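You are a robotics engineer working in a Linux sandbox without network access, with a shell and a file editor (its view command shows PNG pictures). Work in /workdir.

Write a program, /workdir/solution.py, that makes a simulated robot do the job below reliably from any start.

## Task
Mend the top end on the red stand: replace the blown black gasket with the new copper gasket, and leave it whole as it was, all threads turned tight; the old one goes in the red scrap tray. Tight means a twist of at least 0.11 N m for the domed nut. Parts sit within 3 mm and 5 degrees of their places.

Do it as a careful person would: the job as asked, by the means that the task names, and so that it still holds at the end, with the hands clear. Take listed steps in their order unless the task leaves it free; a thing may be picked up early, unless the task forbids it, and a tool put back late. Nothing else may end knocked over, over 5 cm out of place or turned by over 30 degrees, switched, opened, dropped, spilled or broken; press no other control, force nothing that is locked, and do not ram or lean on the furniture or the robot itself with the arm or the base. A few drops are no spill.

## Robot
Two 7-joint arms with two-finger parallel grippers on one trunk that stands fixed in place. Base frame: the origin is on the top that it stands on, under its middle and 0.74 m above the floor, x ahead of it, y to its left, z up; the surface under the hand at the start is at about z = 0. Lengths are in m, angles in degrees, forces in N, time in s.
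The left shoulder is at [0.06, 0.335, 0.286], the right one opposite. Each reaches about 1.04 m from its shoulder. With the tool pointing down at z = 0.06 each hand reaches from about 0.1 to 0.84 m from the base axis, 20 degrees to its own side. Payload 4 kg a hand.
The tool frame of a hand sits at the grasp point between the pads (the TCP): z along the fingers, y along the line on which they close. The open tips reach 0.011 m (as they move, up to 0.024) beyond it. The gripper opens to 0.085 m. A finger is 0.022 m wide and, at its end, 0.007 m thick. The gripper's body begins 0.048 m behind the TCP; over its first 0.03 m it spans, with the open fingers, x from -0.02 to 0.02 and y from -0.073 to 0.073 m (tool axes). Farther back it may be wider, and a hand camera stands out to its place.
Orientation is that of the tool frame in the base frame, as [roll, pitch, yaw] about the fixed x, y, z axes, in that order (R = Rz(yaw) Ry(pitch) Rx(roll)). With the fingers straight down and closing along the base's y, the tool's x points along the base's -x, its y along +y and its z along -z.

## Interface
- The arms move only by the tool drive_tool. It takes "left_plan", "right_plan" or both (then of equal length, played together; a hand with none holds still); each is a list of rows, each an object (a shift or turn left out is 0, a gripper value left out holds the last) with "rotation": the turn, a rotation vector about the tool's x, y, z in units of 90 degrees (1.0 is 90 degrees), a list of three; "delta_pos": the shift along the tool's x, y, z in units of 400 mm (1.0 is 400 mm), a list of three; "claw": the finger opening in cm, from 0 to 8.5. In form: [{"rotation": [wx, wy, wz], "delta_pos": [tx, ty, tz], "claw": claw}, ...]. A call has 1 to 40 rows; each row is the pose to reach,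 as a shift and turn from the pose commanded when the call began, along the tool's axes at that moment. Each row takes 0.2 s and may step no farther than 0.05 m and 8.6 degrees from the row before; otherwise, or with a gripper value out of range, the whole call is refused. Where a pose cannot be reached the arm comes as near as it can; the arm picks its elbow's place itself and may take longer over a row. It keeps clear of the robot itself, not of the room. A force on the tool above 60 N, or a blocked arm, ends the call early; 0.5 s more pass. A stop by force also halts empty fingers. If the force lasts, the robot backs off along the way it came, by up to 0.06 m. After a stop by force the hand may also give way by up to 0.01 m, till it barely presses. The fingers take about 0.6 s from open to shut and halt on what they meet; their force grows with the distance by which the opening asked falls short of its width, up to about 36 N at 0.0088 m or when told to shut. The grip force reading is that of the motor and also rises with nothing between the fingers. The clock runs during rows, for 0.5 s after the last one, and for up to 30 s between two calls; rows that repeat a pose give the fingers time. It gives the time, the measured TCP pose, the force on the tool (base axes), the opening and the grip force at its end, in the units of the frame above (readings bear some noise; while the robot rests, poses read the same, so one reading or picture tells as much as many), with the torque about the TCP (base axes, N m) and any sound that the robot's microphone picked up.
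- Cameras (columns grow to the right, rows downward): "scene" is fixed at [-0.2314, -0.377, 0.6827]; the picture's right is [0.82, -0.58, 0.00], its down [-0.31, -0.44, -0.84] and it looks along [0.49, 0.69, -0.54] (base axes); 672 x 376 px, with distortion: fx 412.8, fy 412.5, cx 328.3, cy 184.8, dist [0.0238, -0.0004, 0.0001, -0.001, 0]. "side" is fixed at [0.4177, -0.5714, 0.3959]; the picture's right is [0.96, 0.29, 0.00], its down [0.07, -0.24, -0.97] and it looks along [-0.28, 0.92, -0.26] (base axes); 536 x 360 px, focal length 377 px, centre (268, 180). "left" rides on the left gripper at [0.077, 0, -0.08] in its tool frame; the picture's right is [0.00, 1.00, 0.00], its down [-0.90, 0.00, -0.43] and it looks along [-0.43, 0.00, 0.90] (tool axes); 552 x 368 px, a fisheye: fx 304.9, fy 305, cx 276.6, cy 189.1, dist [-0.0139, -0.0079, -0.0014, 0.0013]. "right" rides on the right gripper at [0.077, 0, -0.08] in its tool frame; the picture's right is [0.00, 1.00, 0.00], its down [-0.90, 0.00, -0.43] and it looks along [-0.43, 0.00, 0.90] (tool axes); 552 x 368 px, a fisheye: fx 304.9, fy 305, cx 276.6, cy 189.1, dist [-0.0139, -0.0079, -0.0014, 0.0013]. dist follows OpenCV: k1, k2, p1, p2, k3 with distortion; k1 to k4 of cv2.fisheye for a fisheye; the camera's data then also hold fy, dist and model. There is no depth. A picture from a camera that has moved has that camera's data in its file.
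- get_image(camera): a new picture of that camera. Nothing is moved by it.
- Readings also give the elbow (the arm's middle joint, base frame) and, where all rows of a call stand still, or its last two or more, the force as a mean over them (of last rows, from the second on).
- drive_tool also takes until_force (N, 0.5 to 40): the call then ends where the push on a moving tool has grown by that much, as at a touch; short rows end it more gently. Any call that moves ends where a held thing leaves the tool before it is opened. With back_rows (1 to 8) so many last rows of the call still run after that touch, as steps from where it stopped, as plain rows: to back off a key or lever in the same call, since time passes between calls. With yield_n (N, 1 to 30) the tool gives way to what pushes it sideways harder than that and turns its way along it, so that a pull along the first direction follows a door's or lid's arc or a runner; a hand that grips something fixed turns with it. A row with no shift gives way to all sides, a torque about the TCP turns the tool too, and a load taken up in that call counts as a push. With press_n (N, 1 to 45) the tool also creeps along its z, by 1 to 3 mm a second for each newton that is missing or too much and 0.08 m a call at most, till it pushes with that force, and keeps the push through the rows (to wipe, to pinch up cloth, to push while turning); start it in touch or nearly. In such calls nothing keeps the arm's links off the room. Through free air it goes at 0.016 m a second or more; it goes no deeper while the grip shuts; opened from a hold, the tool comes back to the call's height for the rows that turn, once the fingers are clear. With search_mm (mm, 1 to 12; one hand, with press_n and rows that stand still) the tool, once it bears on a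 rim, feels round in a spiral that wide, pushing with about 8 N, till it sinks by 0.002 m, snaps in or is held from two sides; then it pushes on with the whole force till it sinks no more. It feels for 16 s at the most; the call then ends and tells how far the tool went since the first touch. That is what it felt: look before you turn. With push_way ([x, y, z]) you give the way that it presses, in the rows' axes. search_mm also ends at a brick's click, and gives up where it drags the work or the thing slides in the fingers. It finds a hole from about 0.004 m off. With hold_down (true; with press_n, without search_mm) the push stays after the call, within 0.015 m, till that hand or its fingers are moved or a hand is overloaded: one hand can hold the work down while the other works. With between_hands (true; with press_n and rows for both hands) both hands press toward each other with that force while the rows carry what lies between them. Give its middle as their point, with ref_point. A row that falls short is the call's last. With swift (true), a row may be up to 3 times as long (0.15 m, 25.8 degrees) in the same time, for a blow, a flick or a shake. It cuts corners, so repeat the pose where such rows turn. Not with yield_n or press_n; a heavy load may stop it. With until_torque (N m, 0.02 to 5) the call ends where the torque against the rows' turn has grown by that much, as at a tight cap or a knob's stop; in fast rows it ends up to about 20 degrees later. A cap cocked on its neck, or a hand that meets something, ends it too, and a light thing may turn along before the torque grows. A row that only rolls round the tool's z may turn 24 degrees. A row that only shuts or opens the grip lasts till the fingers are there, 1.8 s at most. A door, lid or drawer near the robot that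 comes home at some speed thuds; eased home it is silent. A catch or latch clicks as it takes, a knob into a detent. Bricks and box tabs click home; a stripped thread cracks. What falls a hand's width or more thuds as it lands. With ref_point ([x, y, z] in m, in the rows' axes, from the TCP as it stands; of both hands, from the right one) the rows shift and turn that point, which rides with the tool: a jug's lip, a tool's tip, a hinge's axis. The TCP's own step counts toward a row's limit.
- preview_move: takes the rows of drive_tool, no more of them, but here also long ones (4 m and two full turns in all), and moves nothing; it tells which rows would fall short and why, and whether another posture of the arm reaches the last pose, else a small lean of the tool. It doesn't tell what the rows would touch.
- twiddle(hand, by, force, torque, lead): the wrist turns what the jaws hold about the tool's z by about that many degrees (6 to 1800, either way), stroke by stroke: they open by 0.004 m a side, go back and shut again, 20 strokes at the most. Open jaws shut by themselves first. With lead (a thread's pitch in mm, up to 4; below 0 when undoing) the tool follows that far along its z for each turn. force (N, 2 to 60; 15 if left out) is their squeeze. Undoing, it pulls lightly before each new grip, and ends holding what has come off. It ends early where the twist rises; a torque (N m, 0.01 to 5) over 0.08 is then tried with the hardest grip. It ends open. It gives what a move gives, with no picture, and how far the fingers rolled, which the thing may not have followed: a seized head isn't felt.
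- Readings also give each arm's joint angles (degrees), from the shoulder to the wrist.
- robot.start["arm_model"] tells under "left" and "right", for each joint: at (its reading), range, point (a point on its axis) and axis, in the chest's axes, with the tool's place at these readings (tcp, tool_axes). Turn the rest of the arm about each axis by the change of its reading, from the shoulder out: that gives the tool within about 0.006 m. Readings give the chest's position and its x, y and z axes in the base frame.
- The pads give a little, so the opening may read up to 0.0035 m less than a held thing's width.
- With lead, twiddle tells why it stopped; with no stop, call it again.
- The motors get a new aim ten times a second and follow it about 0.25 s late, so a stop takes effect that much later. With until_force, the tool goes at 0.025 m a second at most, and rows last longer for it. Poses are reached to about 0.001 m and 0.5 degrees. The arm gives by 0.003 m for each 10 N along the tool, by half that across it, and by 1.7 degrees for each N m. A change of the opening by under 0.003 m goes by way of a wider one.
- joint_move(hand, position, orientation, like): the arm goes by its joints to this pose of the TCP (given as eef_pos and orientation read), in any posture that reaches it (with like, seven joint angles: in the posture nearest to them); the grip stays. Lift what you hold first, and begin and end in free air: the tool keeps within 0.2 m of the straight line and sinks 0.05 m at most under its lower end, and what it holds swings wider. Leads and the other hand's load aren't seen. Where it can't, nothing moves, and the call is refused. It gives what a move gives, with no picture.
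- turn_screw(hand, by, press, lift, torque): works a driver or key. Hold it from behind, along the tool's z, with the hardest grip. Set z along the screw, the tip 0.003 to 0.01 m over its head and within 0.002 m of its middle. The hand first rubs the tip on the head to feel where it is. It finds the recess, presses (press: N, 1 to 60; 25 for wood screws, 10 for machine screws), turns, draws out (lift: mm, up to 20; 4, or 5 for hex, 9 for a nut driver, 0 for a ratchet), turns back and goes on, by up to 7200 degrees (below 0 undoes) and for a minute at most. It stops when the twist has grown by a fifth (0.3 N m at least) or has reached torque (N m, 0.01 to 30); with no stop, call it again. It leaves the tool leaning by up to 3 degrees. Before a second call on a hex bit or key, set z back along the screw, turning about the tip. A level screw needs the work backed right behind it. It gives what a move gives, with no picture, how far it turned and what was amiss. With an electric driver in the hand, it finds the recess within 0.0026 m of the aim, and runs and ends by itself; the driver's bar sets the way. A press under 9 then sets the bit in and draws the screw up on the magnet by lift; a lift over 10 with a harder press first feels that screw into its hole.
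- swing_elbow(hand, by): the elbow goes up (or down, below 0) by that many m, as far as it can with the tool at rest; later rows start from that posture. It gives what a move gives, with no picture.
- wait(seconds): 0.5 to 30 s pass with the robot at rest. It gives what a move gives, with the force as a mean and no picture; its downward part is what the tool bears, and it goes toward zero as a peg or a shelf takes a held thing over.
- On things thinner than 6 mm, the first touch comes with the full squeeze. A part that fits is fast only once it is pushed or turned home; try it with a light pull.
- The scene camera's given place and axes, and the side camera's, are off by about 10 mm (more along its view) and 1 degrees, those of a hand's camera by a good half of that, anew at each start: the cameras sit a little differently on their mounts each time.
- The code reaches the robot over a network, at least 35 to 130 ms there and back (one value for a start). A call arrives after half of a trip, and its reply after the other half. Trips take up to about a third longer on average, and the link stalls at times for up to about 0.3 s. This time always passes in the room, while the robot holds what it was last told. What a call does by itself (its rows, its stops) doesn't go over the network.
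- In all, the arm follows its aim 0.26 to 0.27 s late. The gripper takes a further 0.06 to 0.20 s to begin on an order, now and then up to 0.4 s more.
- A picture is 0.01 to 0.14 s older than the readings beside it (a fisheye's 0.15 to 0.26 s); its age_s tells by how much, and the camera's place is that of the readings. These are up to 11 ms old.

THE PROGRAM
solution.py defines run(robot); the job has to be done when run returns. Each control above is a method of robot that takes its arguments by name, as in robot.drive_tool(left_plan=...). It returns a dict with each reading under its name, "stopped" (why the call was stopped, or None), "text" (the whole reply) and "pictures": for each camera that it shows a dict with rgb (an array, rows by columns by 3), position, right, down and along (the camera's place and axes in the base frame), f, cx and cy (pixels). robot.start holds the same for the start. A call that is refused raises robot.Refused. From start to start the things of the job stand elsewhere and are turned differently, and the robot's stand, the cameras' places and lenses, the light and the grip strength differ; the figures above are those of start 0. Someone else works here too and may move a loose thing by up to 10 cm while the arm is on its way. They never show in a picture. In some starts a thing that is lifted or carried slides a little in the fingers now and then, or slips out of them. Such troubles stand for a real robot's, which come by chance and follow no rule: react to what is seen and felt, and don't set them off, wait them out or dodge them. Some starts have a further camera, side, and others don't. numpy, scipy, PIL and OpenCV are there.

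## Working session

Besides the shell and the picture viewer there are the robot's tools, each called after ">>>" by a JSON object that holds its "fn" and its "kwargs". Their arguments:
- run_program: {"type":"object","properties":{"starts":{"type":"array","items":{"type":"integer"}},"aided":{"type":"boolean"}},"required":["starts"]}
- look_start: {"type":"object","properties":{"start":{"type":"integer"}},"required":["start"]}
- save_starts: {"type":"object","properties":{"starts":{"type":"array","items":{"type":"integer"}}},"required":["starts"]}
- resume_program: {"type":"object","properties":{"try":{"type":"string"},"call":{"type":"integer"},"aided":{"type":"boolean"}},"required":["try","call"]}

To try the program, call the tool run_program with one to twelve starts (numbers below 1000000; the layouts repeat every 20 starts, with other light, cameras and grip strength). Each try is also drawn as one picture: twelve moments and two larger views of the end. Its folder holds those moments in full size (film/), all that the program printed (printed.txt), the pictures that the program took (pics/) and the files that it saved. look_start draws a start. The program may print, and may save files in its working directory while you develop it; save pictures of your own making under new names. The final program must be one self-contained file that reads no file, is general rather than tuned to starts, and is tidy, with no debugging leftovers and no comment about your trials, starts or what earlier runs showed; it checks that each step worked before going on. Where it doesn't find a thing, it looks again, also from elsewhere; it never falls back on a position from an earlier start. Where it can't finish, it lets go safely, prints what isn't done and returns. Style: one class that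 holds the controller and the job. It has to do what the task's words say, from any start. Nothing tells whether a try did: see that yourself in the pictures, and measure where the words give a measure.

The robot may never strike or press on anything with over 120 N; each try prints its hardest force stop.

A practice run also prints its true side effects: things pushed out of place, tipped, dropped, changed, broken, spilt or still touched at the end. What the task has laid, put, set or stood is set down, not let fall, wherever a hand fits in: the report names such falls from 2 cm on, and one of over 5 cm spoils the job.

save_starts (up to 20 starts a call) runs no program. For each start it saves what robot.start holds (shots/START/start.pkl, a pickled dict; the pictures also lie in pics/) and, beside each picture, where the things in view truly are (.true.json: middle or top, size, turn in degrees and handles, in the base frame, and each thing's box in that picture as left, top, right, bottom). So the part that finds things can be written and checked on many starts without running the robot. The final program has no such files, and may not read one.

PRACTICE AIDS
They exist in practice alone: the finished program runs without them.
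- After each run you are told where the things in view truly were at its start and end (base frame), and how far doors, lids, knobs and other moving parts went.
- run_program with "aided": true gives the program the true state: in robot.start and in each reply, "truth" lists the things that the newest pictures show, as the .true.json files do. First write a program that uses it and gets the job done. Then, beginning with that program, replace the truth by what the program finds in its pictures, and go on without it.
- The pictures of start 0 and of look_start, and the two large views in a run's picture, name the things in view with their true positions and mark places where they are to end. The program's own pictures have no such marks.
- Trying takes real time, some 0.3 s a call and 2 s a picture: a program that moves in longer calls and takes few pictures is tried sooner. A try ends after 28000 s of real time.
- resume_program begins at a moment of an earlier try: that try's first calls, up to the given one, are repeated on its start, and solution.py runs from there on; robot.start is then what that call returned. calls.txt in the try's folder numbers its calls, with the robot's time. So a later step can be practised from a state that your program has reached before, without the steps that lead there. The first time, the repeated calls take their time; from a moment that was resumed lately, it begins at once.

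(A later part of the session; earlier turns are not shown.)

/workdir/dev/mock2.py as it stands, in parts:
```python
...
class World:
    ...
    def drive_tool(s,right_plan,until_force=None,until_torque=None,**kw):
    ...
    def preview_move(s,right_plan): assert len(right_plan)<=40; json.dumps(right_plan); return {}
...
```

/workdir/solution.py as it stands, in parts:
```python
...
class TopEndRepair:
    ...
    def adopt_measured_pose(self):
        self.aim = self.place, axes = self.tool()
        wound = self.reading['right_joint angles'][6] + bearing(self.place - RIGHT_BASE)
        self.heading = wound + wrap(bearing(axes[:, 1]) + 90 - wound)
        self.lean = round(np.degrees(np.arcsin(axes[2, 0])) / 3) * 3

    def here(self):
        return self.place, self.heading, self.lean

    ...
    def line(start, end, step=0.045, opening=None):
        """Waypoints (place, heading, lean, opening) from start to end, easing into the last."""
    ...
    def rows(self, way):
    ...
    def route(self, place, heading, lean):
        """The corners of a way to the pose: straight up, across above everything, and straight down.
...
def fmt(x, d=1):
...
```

```bash
cd /workdir/dev; sed -n 900,1320p job.py
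```

```text
            pairs = [(self.look_from([before['hand']]), before) for before in self.overviews]
            pairs = [pair for pair in pairs if pair[0]]
            for place in self.changes(pairs, NUT_SEAT, 0.18):
                if (np.abs((place - self.engine[0]) @ self.engine[1])[:2] < (0.036, 0.042)).all():
                    yield place
            yield from sorted(self.changes(pairs, 0, least), key=lambda place: apart(gaskets, place).min() < 0.08)[:12]

    def find_nut(self, nut, failures):
        """The pose of the nut, with the hand left hovering over it; None if it is nowhere to be seen.

        `failures` holds the place and heading of each grasp that has failed so far."""
        others = [other['stud'] for other in self.nuts] + [other['place'] for other in self.nuts if other['name'] in self.taken]
        for place in self.suspects([] if failures else [nut['place']]):
            for _ in range(2):
                avoid = [heading for where, heading in failures if apart(where, place) < 0.012]
                if len(avoid) > 2 or any(apart(place, other) < 0.011 for other in others):
                    break
                self.untwist()
                hand = self.first_reachable(self.nut_grasps(place, avoid))
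                pose = hand and self.hover_over_nut(hand) and self.see_nut(self.look(), place, 0.4, others)
                if not pose:
                    break
                if apart(pose[0], place) < 0.011:
                    return pose
                place = pose[0]
        return None

    def pinch_nut(self, hand):
        """Feels down to whatever the nut lies on and grips it there, any way up. False if that failed."""
        self.move(level(hand[0], self.place[2]))
        self.settle()
        self.feel(hand[0] - up(0.01), 3)
        self.move(self.place + up(0.0015))
        self.grip(0.0)
        if 0.012 < self.opening() < 0.022 and not self.feel(self.place + up(0.01), 8):
            return True
        self.grip(0.03)
        return False

    def right_nut(self, nut, pose, failures):
        """Takes the nut below the hand to a free place. True if it stands upright there.

        One on its side is taken with the hand leaning toward its dome and set down leaning the other way;
        where there is no room for that, it is first laid where there is."""
        hand, need, lean = pinching(pose[0] + up(NUT_GRIP), self.heading, self.lean), NUT_ROOM, self.lean
        if tilt(pose) > 45:
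            dome = bearing(pose[1][:, 2])
            room, fingers = self.nut_room(pose[0], dome, -20)
            lifting = room > -0.002 and fingers > 0.0055 and not failures and self.first_reachable(
                [pinching(pose[0] + level(0.003 * pose[1][:, 2], NUT_GRIP), dome, -20)])
            if lifting:
                self.hover_over_nut(lifting)
                hand, lean = lifting, 50
            else:
                need = {**NUT_ROOM, 'next': [(dome - self.heading, -20)]}
        if not self.pinch_nut(hand):
            failures.append((pose[0], self.heading))
            return False
        failures.clear()
        return self.stand_nut(nut, need, lean)

    def recover_nut(self, nut, failures):
        """Finds a nut that is not as it was left, be it back on its stud, and stands it on a free place."""
        for _ in range(2 * ATTEMPTS):
            self.taken.pop(nut['name'], None)
            nut['centred'] = False
            on_stud = apart(nut['place'], nut['stud']) < 0.05 and not failures and self.take_from_stud(nut, THREAD_START)
            pose = not on_stud and self.find_nut(nut, failures)
            if not (on_stud or pose or self.take_from_stud(nut, THREAD_START)):
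                raise RuntimeError(f'{nut["name"]} is nowhere to be seen')
            if self.right_nut(nut, pose, failures) if pose else self.stand_nut(nut):
                return
        raise RuntimeError(f'{nut["name"]} cannot be stood upright')

    def fetch_nut(self, nut):
        """Picks the nut up from the bench, on the tool's axis. False if that failed."""
        if not self.still_stands(nut):
            self.recover_nut(nut, [])
            return False
        self.taken.pop(nut['name'], None)
        self.travel(level(nut['place'], 0.048), self.heading)
        if not self.feel(level(nut['place'], NUT_GRIP), 6):
            self.grip(0.0)
            if not nut['centred']:
                self.centre_nut()
            if self.holds(NUT_WIDTH):
                return True
        self.put_down()
        self.recover_nut(nut, [(nut['place'], self.heading)])
        return False

    def centre_nut(self):
        """Shuts the fingers on the standing nut from other sides, which slides it onto the tool's axis."""
        middle, place = self.heading, self.place[None]
        for heading in (middle + 60, middle - 60, middle):
            room = min(self.air_room(place, heading), self.ground_room(place, heading, NUT_ROOM) + 0.006)
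            if heading == middle or room > 0 and self.reach([(self.place, heading, 0, None)]):
                self.drive(self.regrip(self.place, heading))

    def start_nut(self, nut):
        """Sets the held nut over the tip of its stud. False if it does not sink onto the thread."""
        sunk = THREAD_START + NUT_GRIP + 0.002
        self.measure_stroke(nut)
        if not (self.holds(NUT_WIDTH) and self.move(self.place, nut['high'])
                and self.travel(level(nut['stud'], STUD_TOP + NUT_GRIP + 0.007), nut['high'])):
            return False
        self.feel(level(nut['stud'], sunk - 0.008), 3)
        if self.holds(NUT_WIDTH) and self.tool()[0][2] > sunk:
            self.drive([(*self.here(), None)] * 3, press_n=5, search_mm=3)
        return self.holds(NUT_WIDTH) and self.tool()[0][2] < sunk + 0.002 and apart(self.place, nut['stud']) < 0.004

    def run_down(self, nut):
        """Turns the started nut down until it resists. Gives the degrees turned, or 0 if the thread did not take."""
        stroke = nut['high'] - nut['low']
        way = [(level(nut['stud'], self.place[2]), nut['high'], 0, None)]
        for turned in np.arange(stroke, 3300, stroke):
            end = level(nut['stud'], max(THREAD_START - PITCH * turned / 360, NUT_SEAT) + NUT_GRIP)
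            self.drive(way)
            if not self.drive(self.line(self.here(), (end - up(0.0006), nut['low'], 0)), until_torque=0.1):
                turned -= self.heading - nut['low']
                if turned > 1800 or self.tighten(nut) >= TORQUE_ENOUGH:
                    return turned
            if not self.holds(NUT_WIDTH) or turned - stroke < 600 <= turned and self.comes_off(nut):
                return 0
            way = self.regrip(end, nut['high'])
        return 0

    def tighten(self, nut):
        """Turns the gripped nut on in small steps until the twist is reached or the jaws begin to give.

        Gives the highest twist that lasted for three steps."""
        place, twists, narrowest = level(nut['stud'], self.place[2]), [], self.opening()
        for _ in range(36):
            if self.heading - 4 < nut['low']:
                self.drive(self.regrip(place, self.heading + 60))
            self.drive([(place, self.heading - 4, 0, None)] * 2)
            twists.append(self.reading['right_moment'][2])
            narrowest = min(narrowest, self.opening())
            giving = narrowest < NUT_WIDTH + 0.0005 and self.opening() > narrowest + 0.001
            if len(twists) >= 3 and (np.mean(twists[-3:]) > TORQUE_AIM or giving):
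                break
        nut['flats'] = self.heading + 12
        return float(np.convolve(twists, np.ones(3) / 3, 'valid').max()) if self.holds(NUT_WIDTH) else 0.0

    def put_on_nut(self, nut):
        for _ in range(2 * ATTEMPTS):
            if not self.fetch_nut(nut):
                continue
            turned = self.start_nut(nut) and self.run_down(nut)
            if turned > 1800:
                self.drive(self.regrip(level(nut['stud'], NUT_SEAT + NUT_GRIP), self.heading))
                self.tighten(nut)
                self.release()
                return
            if self.holds(NUT_WIDTH) and apart(self.place, nut['stud']) < 0.004 and not self.comes_off(nut):
                self.unscrew(nut, self.tool()[0][2] - NUT_GRIP - 0.001)
            self.park_nut(nut)
        raise RuntimeError(f'{nut["name"]} does not go onto its stud')

    def put_on_nuts(self):
        for nut in self.nuts:
            self.put_on_nut(nut)

    def check_nuts(self):
        """Goes over all nuts crosswise once more, now that the head is drawn down, and measures their twist."""
        for nut in self.nuts:
            for _ in range(3):
                self.travel(level(nut['stud'], 0.225), nut['high'] - (nut['high'] - nut['flats']) % 60, opening=NUT_OPEN)
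                self.feel(level(nut['stud'], NUT_SEAT + NUT_GRIP), 8)
                self.grip(0.0)
                twist = self.tighten(nut)
                self.release()
                if twist >= TORQUE_ENOUGH:
                    print(f'{nut["name"]} is tight: {twist:.2f} N m')
                    break
            else:
                raise RuntimeError(f'{nut["name"]} bears only {twist:.2f} N m')

    # ---------------------------------------------------------------- head and gaskets

    @staticmethod
    def head_headings(pose):
        return bearing(pose[1][:, 1]) + np.array([0, 180])

    def grasps(self, model, pose):
        """Yields the hand's poses that can take the part, the best first."""
        if model is HEAD:
            for heading in self.head_headings(pose):
                yield pose[0] + pose[1] @ HEAD_GRIP, heading, 0
            return
        heading, tab = bearing(pose[1][:, 0]) + 90, pose[0] + pose[1] @ TAB_GRIP
        if tab[2] < 0.012:    # lying flat, it is caught between the corners of the pads
            corner = level(pose[0] + pose[1] @ (0, -0.058, 0), np.clip(tab[2], 0.002, 0.004) - 0.007)
            for lean in (15, 10, 20):
                yield corner - tool_axes(heading, lean) @ (-0.011, 0, tip_reach(TAB_WIDTH)), heading, lean
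            return
        for lean in (15, 10, 5, 0):
            yield tab - PINCH * tool_axes(heading, lean)[:, 2], heading, lean

    def approach(self, model):
        """Hovers over the part's grip, having seen the part from there or else from afar. Gives its pose and the grasp."""
        seen_from_afar = False
        for _ in range(ATTEMPTS):
            self.untwist()
            pose = self.poses[model['name']]
            hand = self.first_reachable(self.grasps(model, pose))
            if hand:
                hover = max(hand[0][2] + 0.085, 0.22 if apart(hand[0], self.engine[0]) < 0.1 else 0)
                self.travel(level(hand[0], hover), *hand[1:], opening=HEAD_OPEN if model is HEAD else TAB_OPEN)
                if seen_from_afar:
                    return pose, hand
            seen = self.find(model, *([self.look()] if hand else []))
            if hand and np.linalg.norm(seen[0] - pose[0]) < 0.012:
                seen_from_afar = apart(self.place, hand[0]) > 0.001
                hand = not seen_from_afar and self.first_reachable(self.grasps(model, seen))
                if hand and abs(hand[1] - self.heading) < 7:
                    return seen, hand
        raise RuntimeError(f'the {model["name"]} is out of reach')

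    def take(self, model, pose, hand):
        """Grips the part below the hovering hand and lifts it clear. False if it is not in the fingers then."""
        width, force, leeway = (HEAD_WIDTH, 15, 0.007) if model is HEAD else (TAB_WIDTH, 6, 0.012)
        self.move(level(hand[0], self.place[2]), *hand[1:])
        self.settle()
        if self.feel(hand[0], force / 2 + 1) and self.place[2] > hand[0][2] + leeway:
            self.move(self.place + up(0.05))
            return False
        if model is OLD_GASKET and self.seated(pose, GASKET_SEAT):
            close = self.best_fit(self.look(), model, [self.gasket_seat], 'xyZ')
            if close and apart(close[0], self.engine[0]) < 0.002:
                self.gasket_seat = pose = close
        self.grip(0.0)
        self.note_held(model, pose)
        if self.holds(width):
            self.feel(self.place + up(0.012), 10 + force)
        if self.holds(width) and apart(pose[0], self.engine[0]) < 0.03:
            if model is HEAD and self.seated(self.poses[OLD_GASKET['name']], GASKET_SEAT):
                self.leave_gasket()
            clear = self.place + up(STUD_TOP + 0.014 - self.held_pose()[0][2] + 0.07 * np.sin(np.radians(tilt(pose))))
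            for _ in range(ATTEMPTS):
                if not self.feel(clear, force) or not self.holds(width):
                    break
        if self.holds(width) and self.see_held() and (apart(pose[0], self.engine[0]) > 0.03
                                                      or self.held_pose()[0][2] > STUD_TOP + 0.004):
            return True
        self.put_down()
        return False

    def leave_gasket(self):
        """Raises the held head most of the way up the studs. If the old gasket comes along, starts over."""
        low, heading = self.place, self.heading
        rim = self.gasket_seat[0] + GASKET_RIM @ self.gasket_seat[1].T
        for _ in range(ATTEMPTS):
            self.feel(low + up(0.06), 15)
            view = self.look()
            shown = self.project(view, rim[self.visible(view, rim)])
            if not self.holds(HEAD_WIDTH) or not len(shown) or np.median(self.sample(view, shown[None])) < DARK:
                return
            self.feel(low - up(0.014), 8)
            self.feel(low - up(0.008), 25)
            self.drive([(self.place + (x, y, 0), heading + angle, 0, None) for x, y, angle in (
                (0.002, 0, 0), (-0.002, 0, 0), (0, 0.002, 0), (0, -0.002, 0), (0, 0, 3), (0, 0, -3), (0, 0, 0)) for _ in range(3)])

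    def seated(self, pose, height):
        return (np.linalg.norm(pose[0] - self.engine[0] - up(height)) < 0.003
                and Rotation.from_matrix(pose[1] @ self.engine[1].T).magnitude() < np.radians(4))

    def lower_onto_studs(self, seat, width, force):
        """Threads the held part over the studs and lets go of it on its seat. False if it did not get there."""
        hand = self.first_reachable([self.hand_for((level(seat[0], STUD_TOP + 0.012), seat[1]))])
        if not hand or not self.travel(*hand):
            return False
        for attempt in range(2 * ATTEMPTS):
            if not self.holds(width) or not self.see_held():
                return False
            place, heading, lean = self.hand_for(seat)
            height = self.held_pose()[0][2] - seat[0][2]
            if height < 0.003:
                self.release()
                return True
            self.move(place + up(height + (0.002 if attempt else -0.003)), heading, lean)
            if not attempt:
                self.settle()
            self.feel(place - up(0.004), force + attempt / 2)
            if self.holds(width) and attempt % 2 and self.held_pose()[0][2] > STUD_TOP - 0.006:
                self.drive([(*self.here(), None)] * 3, press_n=5, search_mm=4)
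                self.feel(level(self.place, place[2] - 0.004), force)
        return False

    def park_head(self):
        if not (self.holds(HEAD_WIDTH) and self.set_down(HEAD['name'], self.engine[0], HEAD_ROOM, [self.heading], self.lean, 8)):
            self.put_down()

    def take_off_head(self):
        for _ in range(2 * ATTEMPTS):
            pose, hand = self.approach(HEAD)
            if pose[0][2] < 0.01:
                self.taken[HEAD['name']] = pose[0], HEAD_ROOM['radius']
                return
            if self.take(HEAD, pose, hand):
                self.park_head()
        raise RuntimeError('the head does not come off')

    def put_on_head(self):
        for _ in range(2 * ATTEMPTS):
            pose, hand = self.approach(HEAD)
            if self.seated(pose, HEAD_SEAT):
                self.taken.pop(HEAD['name'], None)
                return
            if self.take(HEAD, pose, hand) and not self.lower_onto_studs(raised(self.engine, HEAD_SEAT), HEAD_WIDTH, 8):
                self.move(level(self.place, max(self.place[2], STUD_TOP + 0.014 + HEAD_GRIP[2])), step=0.01)
                self.park_head()
        raise RuntimeError('the head does not go onto its seat')

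    def lay_in_tray(self):
        """Lays the held gasket flat in the tray, whichever way round the arm can. False if it is not let go there."""
        for _ in range(ATTEMPTS):
            tray = self.find(TRAY)
            if not self.holds(TAB_WIDTH) or not self.see_held():
                return False
            ways = sorted((tray[1], tray[1] @ turn('z', 180)), key=lambda axes: -axes[:, 1] @ self.engine[1][:, 1])
            goals = [self.hand_for((level(tray[0], TRAY_FLOOR) + axes @ (0, 0.019, 0), axes)) for axes in ways]
            hand = self.first_reachable((place, heading, min(lean, most)) for most in (30, 8) for place, heading, lean in goals)
            if not hand:
                raise RuntimeError('the scrap tray is out of reach')
            if not self.travel(hand[0] + up(0.04), *hand[1:]):
                return False
            still = self.best_fit(self.look(), TRAY, [tray], 'xyZ')
            if still and apart(still[0], tray[0]) < 0.008:
                self.feel(hand[0] - up(0.003), 3)
                if not self.see_held():
                    return False
                if self.in_tray(self.held_pose()):
                    self.release()
                    return True
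        return False

    def in_tray(self, pose):
        tray = self.poses[TRAY['name']]
        outline = (pose[0] + OLD_GASKET['points'] @ pose[1].T - tray[0]) @ tray[1]
        return bool((np.abs(outline) < [0.061, 0.084, 0.02]).all())

    def scrap_old_gasket(self):
        for _ in range(2 * ATTEMPTS):
            pose, hand = self.approach(OLD_GASKET)
            if not self.take(OLD_GASKET, pose, hand):
                continue
            if not self.lay_in_tray():
                self.put_down()
            self.move(level(self.place, max(self.place[2], 0.2)))
            view = self.look()
            self.find(TRAY, view)
            if self.in_tray(self.find(OLD_GASKET, view)):
                return
        raise RuntimeError('the old gasket does not get into the tray')

    def put_on_new_gasket(self):
        for _ in range(2 * ATTEMPTS):
            pose, hand = self.approach(NEW_GASKET)
            if self.seated(pose, GASKET_SEAT):
                return
            if self.take(NEW_GASKET, pose, hand) and not self.lower_onto_studs(self.gasket_seat, TAB_WIDTH, 3):
                self.put_down()
        raise RuntimeError('the new gasket does not go onto its seat')

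    def inspect(self):
        """A last look from above, with the hand clear: the head on its seat, the old gasket in the tray."""
        self.move(level(self.place, 0.3))
        for view in self.look_around(self.engine[0]):
            pose = self.best_fit(view, ENGINE, [self.engine], 'xyzZ')
            if pose and self.seated(pose, 0):
                self.find(TRAY, view)
                if not self.in_tray(self.find(OLD_GASKET, view)):
                    self.scrap_old_gasket()
                return
        raise RuntimeError('the top end does not look whole')

    # ---------------------------------------------------------------- the job

    def repair(self):
        steps = [('find the parts', self.survey),
                 ('take off the nuts', self.take_off_nuts),
                 ('lift off the head', self.take_off_head),
                 ('put the old gasket in the scrap tray', self.scrap_old_gasket),
                 ('lay the new gasket', self.put_on_new_gasket),
                 ('put the head back', self.put_on_head),
                 ('screw on the nuts', self.put_on_nuts),
                 ('check that the nuts are tight', self.check_nuts),
                 ('inspect the work', self.inspect)]
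        for done, (_, step) in enumerate(steps):
            try:
                step()
            except (RuntimeError, self.robot.Refused) as trouble:
                print(f'Stopped: {trouble}. Not done: {", ".join(name for name, _ in steps[done:])}.')
                self.give_up()
                return
        print('The top end is mended.')

    def give_up(self):
        try:
            self.adopt_measured_pose()
            self.put_down()
            self.move(level(self.place, max(self.place[2], 0.3)))
        except (RuntimeError, self.robot.Refused) as trouble:
            print(f'The hand could not be drawn clear: {trouble}.')


def run(robot):
    TopEndRepair(robot).repair()
```

```bash
cd /workdir/dev; cat x7.py; echo ------; cat tail.py; echo -----; cat mk.sh; echo ----; cat x6.py; echo; grep -h ^TRIAL ../runs/025*/log.txt | awk '{n[$2]++; if($3=="True")k[$2]++} END{for(v in n)print v,k[v]+0,n[v]}'
```

```text
VARIANTS = {'base': (15, 0, 0), 'above': (15, 0.0008, 0), 'press': (15, -0.003, 0), 'l5': (5, 0, 0), 'l0': (0, 0, 0), 'l25': (25, 0, 0),
            'soft': (15, 0, 0.0185), 'soft5': (5, 0, 0.0185), 'softpress': (15, -0.002, 0.0185), 'l5press': (5, -0.003, 0), 'l0press': (0, -0.003, 0)}
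def run(robot):
    spy = Spy(robot); c = TopEndRepair(spy); rng = np.random.default_rng(int(robot.start['pictures']['right']['rgb'].sum()) % 100000); out = {}
    try:
        c.survey(); pose, hand = c.approach(NEW_GASKET); c.take(NEW_GASKET, pose, hand); c.lay_in_tray(); home = c.poses['new gasket']
        for name in list(rng.permutation(list(VARIANTS))) + list(rng.permutation(list(VARIANTS))):
            lean, dz, first = VARIANTS[name]; pose = c.poses['new gasket']
            for k in range(2):
                heading = bearing(pose[1][:, 0]) + 90
                corner = level(pose[0] + pose[1] @ (0, -0.058 if lean else -0.07, 0), -0.003)
                hand = c.first_reachable([(corner - tool_axes(heading, lean) @ (-0.011, 0, tip_reach(TAB_WIDTH)), heading, lean)])
                if not hand: break
                c.travel(level(hand[0], 0.11 if k == 0 else 0.045), *hand[1:], opening=TAB_OPEN)
                if k == 0: pose = c.find(NEW_GASKET, c.look())
            if not hand: continue
            c.feel(hand[0], 4); z0 = c.tool()[0][2]
            if dz: c.move(c.place + up(dz))
            c.grip(first); o1, z1, f1 = c.opening(), c.tool()[0][2], c.reading['right_contact_force'][2]; c.note_held(NEW_GASKET, pose)
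            c.move(c.place + up(0.012), step=0.004)
            if first: c.grip(0.0)
            ok = c.holds(TAB_WIDTH) and c.move(c.place + up(0.04), step=0.02) and c.holds(TAB_WIDTH) and c.see_held() and c.held_pose()[0][2] > 0.03
            print('TRIAL', name, ok, f'z0 {z0*1000:.1f} o {o1*1000:.1f} z {z1*1000:.1f} F {f1} end {c.opening()*1000:.1f}', fmt(pose), fmt(c.held[1:]), file=LOG)
            out.setdefault(str(name), []).append(int(bool(ok)))
            if ok:
                p, h, l = c.hand_for((level(home[0], 0.004), home[1])); c.move(level(p, c.place[2]), h, c.lean); c.feel(level(p, 0.015), 3); c.release()
            else:
                c.held = None; c.grip(0.03)
    except Exception as e:
        print(repr(e)); print('FAIL', repr(e), file=LOG); print(traceback.format_exc(), file=LOG); c.give_up()
------


# ---- development logging (not part of the final program)
import pickle, sys, traceback, time
LOG = open('log.txt', 'w', buffering=1)
def fmt(x, d=1):
    if isinstance(x, dict): return x.get('name', 'dict')
    if isinstance(x, tuple) and len(x) == 2 and getattr(x[1], 'shape', None) == (3, 3):
        return f'{fmt(x[0])}/{np.round(Rotation.from_matrix(x[1]).as_euler("xyz", degrees=True), 1).tolist()}'.replace(' ', '')
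    if isinstance(x, np.ndarray) and x.shape == (3,): return str(np.round(x * 1000, d).tolist()).replace(' ', '')
    if isinstance(x, (tuple, list)) and len(x) < 5: return '(' + ' '.join(fmt(y) for y in x) + ')'
    if isinstance(x, (float, np.floating)): return f'{x:.3f}'
    if isinstance(x, (bool, np.bool_, int, str, type(None))): return str(x)
    return '.'
def chain():
    f, names = sys._getframe(2), []
    while f:
        if f.f_code.co_name in vars(TopEndRepair) and f.f_code.co_name not in ('repair', 'drive', 'move'): names.append(f.f_code.co_name)
        f = f.f_back
    return names
class Spy:
    def __init__(s, robot): s.r, s.start, s.Refused, s.n, s.last, s.k = robot, robot.start, robot.Refused, 0, robot.start, 0
    def __getattr__(s, name):
        def call(**kw):
            r = getattr(s.r, name)(**kw); s.k += 1
            if name == 'preview_move':
                if r.get('right hand would fall short'): print('      preview', len(kw['right_plan']), str(r['right hand would fall short'])[:110], file=LOG)
            elif name == 'get_image':
                p = dict(r['pictures'][kw['camera']]); p.update({k: v for k, v in s.last.items() if k.startswith('right_') or k == 't'})
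                p['truth'], p['tag'] = r.get('truth'), '.'.join(chain()[::-1][:-1][-2:]); pickle.dump(p, open(f'v{s.n:03d}.pkl', 'wb'))
                print(f'   PIC {s.n} {p["tag"]}', file=LOG); s.n += 1
            else:
                s.last = r; o = {k: v for k, v in kw.items() if k not in ('right_plan', 'position', 'orientation', 'like')}
                sound = {k: v for k, v in r.items() if 'sound' in k or 'heard' in k}
                print(f'#{s.k} {r["t"]:.1f} {"<".join(chain()[:2])} n{len(kw.get("right_plan", []))} {fmt(np.array(r["right_eef_pos"]))} h{wrap(r["right_orientation"][2]):.1f} F{r["right_contact_force"]} M{r["right_moment"]} o{r["right_opening"]*1000:.1f} g{r["right_grasp_force"]} {o or ""} {"STOP " + r["stopped"][:110] if r["stopped"] else ""} {sound or ""} J{r["right_joint angles"]}'.replace(', ', ','), file=LOG)
            return r
        return call
def traced(name):
    inner = getattr(TopEndRepair, name)
    def outer(self, *a, **k):
        try: out = inner(self, *a, **k)
        except Exception as e:
            print(f'  = {name} RAISED {e!r}', file=LOG); raise
        extra = ''
        if name == 'see_held' and self.held: extra = fmt(self.held_pose()) + ' rel ' + fmt(self.held[1:])
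        if name == 'measure_engine' and self.engine: extra = fmt(self.engine) + str(self.mount.round(4)); pickle.dump((self.mount, self.engine, self.poses, self.bench, self.taken), open('state.pkl', 'wb'))
        if name in ('measure_stroke', 'park_nut', 'fetch_nut', 'still_stands'): extra = ' '.join(f'{k}={fmt(v)}' for k, v in a[0].items() if k != 'name')
        print(f'  = {name}({" ".join(fmt(x) for x in a if not (isinstance(x, dict) and "image" in x))}) -> {fmt(out)} {extra}', file=LOG)
        return out
    setattr(TopEndRepair, name, outer)
for _name in TRACE:
    if hasattr(TopEndRepair, _name): traced(_name)
def run(robot):
    try: TopEndRepair(Spy(robot)).repair()
    except Exception:
        print(traceback.format_exc()[-900:]); print(traceback.format_exc(), file=LOG)
-----
#!/bin/bash
cd /workdir/dev
{ cat job.py; echo; echo "TRACE = 'leave_gasket take_from_stud comes_off measure_engine measure_stroke unscrew park_nut find_nut fetch_nut start_nut run_down tighten approach take see_held spot see_nut still_stands recover_nut pinch_nut hover_over_nut lower_onto_studs set_down in_tray lay_in_tray put_down choose_spot $*'.split()"; cat tail.py; } > ../solution.py
python -c "import ast;ast.parse(open('/workdir/solution.py').read())"
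----

class Dropper(TopEndRepair):
    drops, rng = {}, None
    def drive(self, way, **options):
        name = self.held[0]['name'] if self.held else None
        if name and not options and len(way) > 8 and self.drops.get(name, 0) > 0 and self.rng.random() < (0.5 if name == 'old gasket' else 1):
            k = int(self.rng.integers(2, len(way) - 1)); self.drops[name] -= 1; wide = self.opening() + 0.012
            super().drive(way[:k] + [(*w[:3], wide) for w in way[k:k + 2]])
            print('DROP', name, k, len(way), fmt(self.held_pose()), 'engine', fmt(self.engine[0]), file=LOG)
            super().drive([(*self.here(), 0.0)] * 3)
            return False
        return super().drive(way, **options)
def run(robot):
    spy = Spy(robot); c = Dropper(spy); c.rng = np.random.default_rng(int(robot.start['pictures']['right']['rgb'].sum()) % 100000)
    try:
        c.survey(); c.take_off_nuts(); c.take_off_head()
        c.drops = {'old gasket': 2}; c.scrap_old_gasket(); print('old ok', c.drops)
        c.drops = {'new gasket': 2}; c.put_on_new_gasket(); print('new ok')
        c.drops = {'head': 2}; c.put_on_head(); print('head ok')
    except Exception as e:
        print(repr(e)); print('FAIL', repr(e), file=LOG); print(traceback.format_exc(), file=LOG); c.give_up()

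l0 0 12
press 8 11
base 6 11
l5 2 12
l0press 0 12
l25 3 8
softpress 11 11
above 7 11
l5press 0 12
soft 5 11
soft5 1 12
```

```bash
cd /workdir/dev; grep -n -B14 -A12 "fell short" ../runs/024_start120/log.txt | cut -c1-260 | head -70; tail -5 ../runs/024_start120/calls.txt | cut -c1-400; sed -n 1,30p p4.py
```

```text
70-#76 234.2 unscrew<take_from_stud n20 [161.0,233.9,206.1] h112.7 F[-3.1,-4.1,-2.5] M[0.05,0.04,0.03] o14.0 g39.8    J[52.0,59.6,-75.6,64.9,56.7,91.2,-0.7]
71-#77 241.9 unscrew<take_from_stud n20 [161.1,233.5,206.5] h112.7 F[-3.4,-5.0,-3.0] M[-0.03,-0.02,-0.01] o14.0 g40.3    J[51.9,59.5,-75.6,65.1,56.6,91.1,-0.8]
72-#78 243.1 feel<comes_off n4 [161.1,233.5,206.5] h112.8 F[-2.9,-3.4,-0.9] M[-0.07,-0.05,0.0] o14.0 g40.4 {'until_force': 5} STOP stopped in row 3 (right hand): the force on the tool changed by as much as was asked; the commanded pose now l  J[52.0,59.4,-75.4
73-  = comes_off(nut 2) -> False 
74-#79 251.0 unscrew<take_from_stud n20 [161.1,233.8,207.9] h112.7 F[-3.5,0.7,-3.3] M[-0.02,0.01,-0.02] o14.0 g40.0    J[51.8,59.2,-75.5,65.3,56.4,90.8,-0.7]
75-#80 252.1 feel<comes_off n4 [161.1,233.8,207.9] h112.6 F[-2.1,0.4,-1.4] M[-0.06,0.09,0.04] o14.0 g39.8 {'until_force': 5} STOP stopped in row 3 (right hand): the force on the tool changed by as much as was asked; the commanded pose now l  J[51.9,59.1,-75.2,
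76-  = comes_off(nut 2) -> False 
77-#81 259.0 unscrew<take_from_stud n20 [161.6,233.6,208.8] h112.2 F[-1.0,0.3,0.5] M[0.01,0.01,-0.03] o14.0 g40.3    J[51.8,59.0,-75.0,65.1,55.9,90.7,-0.8]
78-#82 260.4 feel<comes_off n4 [161.3,234.5,217.0] h112.2 F[-0.5,-0.2,-0.8] M[-0.02,0.03,0.02] o14.0 g39.8 {'until_force': 5}   J[52.2,58.4,-75.0,63.9,55.4,91.6,-0.2]
79-  = comes_off(nut 2) -> True 
80-  = unscrew(nut 2 0.173) -> None 
81-  = take_from_stud(nut 2 0.173) -> True 
82-  = choose_spot([90.0,321.4,0.0] dict . 0) -> ([39.0,190.4,27.5] -60.000 0) 
83-#85 264.9 travel<set_down n35 [89.9,208.8,240.0] h12.2 F[0.2,0.3,-0.1] M[0.0,0.03,0.03] o14.0 g39.8    J[59.9,45.6,-57.5,70.0,37.4,83.0,-100.7]
84:  = set_down RAISED RuntimeError('the arm fell short of its aim')
85:  = stand_nut RAISED RuntimeError('the arm fell short of its aim')
86:  = park_nut RAISED RuntimeError('the arm fell short of its aim')
87:FAIL RuntimeError('the arm fell short of its aim')
88-Traceback (most recent call last):
89-  File "solution.py", line 1382, in run
90-    c.survey(); c.take_off_nuts(); c.take_off_head()
91-                ~~~~~~~~~~~~~~~^^
92-  File "solution.py", line 863, in take_off_nuts
93-    self.park_nut(nut)
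94-    ~~~~~~~~~~~~~^^^^^
95-  File "solution.py", line 1351, in outer
96-    try: out = inner(self, *a, **k)
97-               ~~~~~^^^^^^^^^^^^^^^
98-  File "solution.py", line 847, in park_nut
99-    if not (self.holds(NUT_WIDTH) and self.stand_nut(nut)):
--
103-               ~~~~~^^^^^^^^^^^^^^^
104-  File "solution.py", line 841, in stand_nut
105-    parked = self.opening() > 0.011 and self.set_down(nut['name'], outward, need, ALL_ROUND, lean, 2.5)
106-                                        ~~~~~~~~~~~~~^^^^^^^^^^^^^^^^^^^^^^^^^^^^^^^^^^^^^^^^^^^^^^^^^^
107-  File "solution.py", line 1351, in outer
108-    try: out = inner(self, *a, **k)
109-               ~~~~~^^^^^^^^^^^^^^^
110-  File "solution.py", line 720, in set_down
111-    if not self.travel(place + up(0.03), heading, lean):
112-           ~~~~~~~~~~~^^^^^^^^^^^^^^^^^^^^^^^^^^^^^^^^^
113-  File "solution.py", line 332, in travel
114-    self.settle()
115-    ~~~~~~~~~~~^^
116-  File "solution.py", line 275, in settle
117:    raise RuntimeError('the arm fell short of its aim')
118:RuntimeError: the arm fell short of its aim
119-
120-#86 265.6 feel<put_down n40 [90.0,208.9,239.8] h12.2 F[-0.1,0.4,-0.7] M[-0.01,-0.03,0.0] o14.0 g40.2 {'until_force': 3}   J[59.9,45.7,-57.5,70.0,37.4,83.0,-100.6]
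121-#87 266.4 feel<put_down n18 [90.0,208.9,239.9] h12.2 F[-0.6,0.5,0.7] M[-0.01,-0.05,-0.02] o14.0 g39.6 {'until_force': 3}   J[59.9,45.7,-57.5,70.0,37.4,83.0,-100.6]
122-#88 267.6 grip<release n2 [90.0,208.9,239.9] h12.2 F[-0.4,-0.9,-0.2] M[0.01,-0.01,0.0] o28.0 g0.1   {'heard': 'thud'} J[59.9,45.7,-57.5,70.0,37.4,83.0,-100.6]
123-#89 269.2 put_down<give_up n5 [90.1,208.2,290.5] h12.2 F[-0.4,-0.2,0.1] M[0.0,0.01,-0.02] o28.0 g0.0    J[61.3,43.1,-57.4,63.4,35.2,89.8,-97.9]
124-  = put_down() -> None 
125-#90 272.3 give_up n9 [91.5,206.9,451.8] h12.2 F[0.1,-0.3,0.5] M[0.0,-0.01,-0.03] o28.0 g0.0    J[80.5,39.3,-25.7,24.7,18.1,117.7,-80.2]
86 265.6 s drive_tool
87 266.4 s drive_tool
88 267.6 s drive_tool
89 269.2 s drive_tool
90 272.3 s drive_tool
import re
s=open('job.py').read()
def rep(a,b,n=1):
    global s
    assert s.count(a)==n,(s.count(a),a); s=s.replace(a,b)
def cut(first,nxt,new):
    global s
    i=s.index(first); j=s.index(nxt,i); s=s[:i]+new+s[j:]

rep('''# Outlines are rows of''','''def creases(image, faint):
    """The edges in a picture, as doubled angles whose length nears 1 where the step is well over `faint`."""
    doubled = ((np.gradient(image, axis=1) + 1j * np.gradient(image, axis=0)) ** 2).sum(2)
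    field = doubled / (np.abs(doubled) + faint ** 2)
    return np.dstack([field.real, field.imag]).astype(np.float32)


def draw_nut(axes, sight):
    """A nut with these axes as seen along the z of `sight`, 0.5 mm a pixel and lit from above."""
    across = np.arange(-28, 29, dtype=np.float32) / 2
    u, v, w = np.meshgrid(across, across, np.arange(-13, 13, 0.2, dtype=np.float32), sparse=True)
    x, y, z = (a * u + b * v + c * w for a, b, c in np.float32(axes.T @ sight))
    radius, flats = np.hypot(x, y), np.maximum(np.abs(x), 0.5 * np.abs(x) + 0.866 * np.abs(y))
    solid = (z < -7.5) & (radius < 8.5) | (z < 2.2) & (flats < 7) | (np.hypot(radius, z - 3.2) < 5.8)
    solid &= (z > -9) & ((radius > 3.6) | (z > 1))
    depth = cv2.GaussianBlur(np.where(solid.any(2), 0.2 * solid.argmax(2), 16), (0, 0), 0.6)
    normals = np.dstack([*np.gradient(depth, 0.5)[::-1], -np.ones_like(depth)])
    light = np.maximum(normals @ sight[2] / np.linalg.norm(normals, axis=2), 0) * solid.any(2)
    return cv2.GaussianBlur(light, (0, 0), 1)[..., None]
```

```bash
cd /workdir/dev; sed -n 80,86p ../runs/024_start120/calls.txt; cat > x8.py <<'EOF'

def run(robot):
    c = TopEndRepair(robot)
    print(fmt(c.place), c.heading)
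    goal = np.array([0.039, 0.1904, 0.0575])
    corners = c.route(goal, -60.0, 0)
    print([(fmt(p), round(h, 1), l) for p, h, l in corners])
    way = [(*c.here(), None)]
    for a, b in zip(corners, corners[1:]):
        way += c.line(a, b, 0.045)
    print(len(way), {k: v for k, v in robot.preview_move(right_plan=c.rows(way)).items() if k not in ('truth', 'pictures', 'text')})
    r = robot.drive_tool(right_plan=c.rows(way))
    print({k: v for k, v in r.items() if k not in ('truth', 'pictures', 'text') and not k.startswith('left')})
    print(r['text'][:900])
    c.reading = r; c.adopt_measured_pose()
    for d in ([0, 0, -0.02], [0.02, 0, 0], [0, -0.02, 0], [0, 0, 0.02]):
        p = robot.preview_move(right_plan=c.rows([(c.place + d, c.heading, 0, None)]))
        print(d, p.get('right hand would fall short'))
EOF
./mk.sh; cat x8.py >> ../solution.py
```

```text
80 252.1 s drive_tool
81 259.0 s drive_tool
82 260.4 s drive_tool
83 260.6 s preview_move
84 260.7 s preview_move
85 264.9 s drive_tool
86 265.6 s drive_tool
```

>>> {"fn": "resume_program", "kwargs": {"try": "024_start120", "call": 82}}

```text
start 120: the program ran to its end; ended at 265 s after 7 calls; force stops 0; side effects: head nut is still touched; picture: runs/026_start120/film.png
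truly, at the start (base frame, m): new copper gasket middle [0.328, 0.023, 0.021], turned -78.0 degrees; finned cylinder head middle [0.184, 0.208, 0.129], turned -90.0 degrees; camshaft middle [0.185, 0.215, 0.151], turned -90.0 degrees; rocker carrier middle [0.185, 0.205, 0.162], turned -90.0 degrees; domed nut middle [0.161, 0.234, 0.182], turned -90.0 degrees; domed nut middle [0.209, 0.234, 0.182], turned -90.0 degrees; domed nut middle [0.161, 0.176, 0.182], turned -90.0 degrees; domed nut middle [0.209, 0.176, 0.182], turned -90.0 degrees; blown black gasket middle [0.185, 0.195, 0.097], turned -90.0 degrees; scrap tray top [0.172, 0.015, 0.004], turned -90.0 degrees; top end leaflet middle [0.511, 0.147, 0.133], turned -94.0 degrees; wooden gasket rest middle [0.325, 0.038, 0.01], turned -78.0 degrees; ramp plate middle [0.35, -0.15, 0.007], turned -90.0 degrees
truly, at the end (base frame, m): new copper gasket middle [0.328, 0.023, 0.021], turned -78.0 degrees; finned cylinder head middle [0.184, 0.208, 0.129], turned -90.0 degrees; camshaft middle [0.185, 0.215, 0.151], turned -90.0 degrees; rocker carrier middle [0.185, 0.205, 0.162], turned -90.0 degrees; domed nut middle [0.091, 0.209, 0.223], turned -168.0 degrees; domed nut middle [0.209, 0.234, 0.182], turned -90.0 degrees; domed nut middle [0.161, 0.176, 0.182], turned -90.0 degrees; domed nut middle [0.282, 0.114, 0.009], turned -150.0 degrees; blown black gasket middle [0.185, 0.195, 0.097], turned -90.0 degrees; scrap tray top [0.172, 0.015, 0.004], turned -90.0 degrees; red scrap tray middle [0.172, 0.015, 0.012], turned -90.0 degrees; steel parts pan middle [0.315, 0.38, 0.008], turned -90.0 degrees; wooden gasket rest middle [0.325, 0.038, 0.01], turned -78.0 degrees; beige shorts middle [0.038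, 0.711, 0.028], its own corners (two of the hem, then the upper outer ends) [[-0.037, 0.703, 0.001], [0.053, 0.804, 0.002], [0.003, 0.761, 0.023], [0.137, 0.75, 0.001]], the middle of its top edge [0.099, 0.765, 0.017], 20% lying open; long steel sleeve middle [0.175, -0.155, 0.02], turned -90.0 degrees; top end leaflet middle [0.511, 0.147, 0.133], turned -94.0 degrees
[161.4,234.4,217.0] 112.2
[('[161.4,234.4,217.0]', np.float64(112.2), 0), ('[161.4,234.4,240.0]', np.float64(112.2), 0), ('[39.0,190.4,240.0]', -60.0, 0), ('[39.0,190.4,57.5]', -60.0, 0)]
35 {'stopped': None, 'right hand would fall short': 'row 18, 19, 20, 21, 22, 23, 24, 25, 26, 27, 28, 29, 30, 31, 32, 33, 34, 35 (row 18: the arm would meet the other arm; short by 0.008 m and 10.0 degrees; another posture of the arm reaches the last pose)'}
{'stopped': None, 't': 264.6, 'right_eef_pos': [0.0906, 0.2088, 0.2407], 'right_orientation': [179.9, -0.1, 12.3], 'right_contact_force': [0.2, -0.9, 0.8], 'right_moment': [0.01, 0.01, 0.02], 'right_opening': 0.0137, 'right_grasp_force': 39.4, 'right_joint angles': [59.9, 45.7, -57.6, 69.9, 37.6, 83.2, -100.6], 'right_elbow': [0.2148, -0.076, 0.5824], 'right hand out of reach, approached as far as the arm can': 'row 18 (row 18: the arm would meet the other arm; short by 0.005 m and 6.0 degrees)', "right joints allow a turn about the tool's z of": [100.0, -10.0], 'chest position': [0.0001, 0.0001, 0.2859], 'chest axes': [[1.0, 0.0, 0.0], [0.0, 1.0, 0.0], [0.0, 0.0, 1.0]]}
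t: 264.6
left_eef_pos: [0.0897, 0.6659, 0.4223]
left_orientation: [-178.6, -4.6, -133.9]
left_contact_force: [0.2, -0.3, 0.3]
left_moment: [-0.02, -0.03, 0.01]
left_opening: 0.0853
left_grasp_force: 0.0
left_joint angles: [43.7, -9.6, 119.3, 80.0, 9.6, 99.8, -149.3]
left_elbow: [0.0222, 0.3858, 0.7024]
right_eef_pos: [0.0906, 0.2088, 0.2407]
right_orientation: [179.9, -0.1, 12.3]
right_contact_force: [0.2, -0.9, 0.8]
right_moment: [0.01, 0.01, 0.02]
right_opening: 0.0137
right_grasp_force: 39.4
right_joint angles: [59.9, 45.7, -57.6, 69.9, 37.6, 83.2, -100.6]
right_elbow: [0.2148, -0.076, 0.5824]
right hand out of reach, approached as far as the arm can: row 18 (row 18: the arm would meet the other arm; short by 0.005 m and 6.0 degrees)
right joints allow a turn about the tool's z of: [100.0, -10.0]
chest position: [0.0001, 0.0001, 0.2859]
chest axes: [[1.0, 0.0, 0.0], [0.0, 1.0, 0.0], [
[0, 0, -0.02] row 1 (row 1: the arm would meet the other arm; short by 0.02 m and 0.0 degrees; another posture of the arm reaches the last pose)
[0.02, 0, 0] None
[0, -0.02, 0] None
[0, 0, 0.02] None
```

```bash
cd /workdir; for f in runs/0{1,2}*/log.txt; do case $f in *024_*|*025_*) continue;; esac; grep -H "left the tool" $f | awk '{print $1,$2,$3,$4,$5,$9}' | sed 's#runs/##; s#/log.txt##'; done | cut -c1-120 | tail -60; ls runs | cut -c1-3 | sort | uniq -c | tr '\n' ' '
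```

```text
012_start50: probe 73 73.3 0.0 in
014_start48:#327 786.4 travel<set_down n23 [207.2,230.3,239.9] o0.2
014_start60:#335 851.8 travel<set_down n21 [162.7,237.0,239.1] o0.0
014_start64:#286 674.6 travel<set_down n22 [208.7,74.9,236.4] o0.0
016_start47:#59 628.6 n5 [265.9,-27.1,31.1] h88.8 g23.0
016_start47:#71 640.7 n5 [268.0,34.2,24.0] h89.3 g0.0
016_start47:#80 650.9 grip n2 [272.5,37.6,29.5] o0.0
016_start47:#82 652.0 n5 [271.9,37.6,31.6] h88.9 g23.3
018_start102:#403 959.4 travel<measure_stroke n23 [208.7,236.1,239.6] o0.0
018_start103:#107 387.0 travel<set_down n33 [227.2,229.2,67.6] o0.0
018_start107:#403 961.7 travel<measure_stroke n24 [286.2,272.9,240.3] o0.0
018_start112:#250 621.0 travel<lower_onto_studs n24 [315.2,105.9,262.0] o0.0
019_start100:#278 393.5 n8 [307.4,158.0,18.0] h59.2 g0.1
019_start105:#182 296.6 n8 [39.6,164.8,18.2] h135.0 g0.0
019_start107:#189 336.1 n8 [135.5,161.5,24.2] h104.3 g0.0
019_start107:#263 424.3 n8 [127.9,172.1,18.4] h104.9 g0.0
019_start107:#299 470.0 grip n2 [146.1,117.3,26.4] o21.6
020_start100:#186 345.8 travel<set_down n29 [-32.6,232.4,240.1] o0.0
020_start100:#602 927.2 n8 [305.9,145.9,118.1] h75.1 g26.6
020_start100:#629 954.4 n8 [331.8,137.3,152.0] h94.6 g26.1
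020_start103:#230 422.6 n8 [146.6,41.1,156.2] h85.6 g32.1
020_start107:#551 564.8 travel<set_down n29 [472.9,245.2,232.8] o0.0
020_start107:#1064 870.9 n8 [126.8,86.6,92.3] h73.9 g34.5
020_start112:#1443 528.7 n8 [302.8,39.6,86.0] h76.3 g28.7
020_start117:#1960 1117.2 n8 [308.5,38.0,74.3] h79.5 g22.9
020_start39:#1386 830.5 travel<lay_in_tray n40 [313.0,-32.6,240.5] o0.0
020_start60:#118 245.4 n3 [209.5,177.7,231.8] h-136.3 g14.7
020_start60:#982 868.1 n8 [308.0,143.5,105.4] h75.0 g16.8
021_start103:#155 306.8 travel<set_down n40 [384.6,-118.2,240.5] o0.1
021_start117:#68 161.4 unscrew<take_from_stud n18 [208.8,75.9,211.5] o0.0
021_start117:#556 782.1 grip<pinch_nut n2 [197.0,79.1,215.3] o0.3
022_start126:#229 599.8 travel<lower_onto_studs n26 [313.9,-35.0,177.4] o0.1
022_start130:#280 674.4 travel<lower_onto_studs n23 [417.5,105.7,243.5] o0.0
022_start130:#382 855.1 travel<measure_stroke n40 [210.3,195.2,239.2] o0.0
022_start130:#399 878.8 travel<set_down n39 [193.6,218.1,241.0] o0.2
023_start134:#79 251.8 travel<set_down n20 [57.9,188.8,180.9] o0.0
023_start134:#96 277.2 travel<set_down n22 [55.1,188.5,64.3] o0.1
023_start146:#216 602.4 travel<lower_onto_studs n26 [310.2,-35.8,236.5] o0.0
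      1 002       1 003       1 004       4 005       1 006       8 007       8 008       2 009       1 010       1 011       9 012       6 013       8 014       1 015       1 016       1 017      12 018       6 019      12 020      10 021      12 022      12 023      12 024       6 025       1 026 
```

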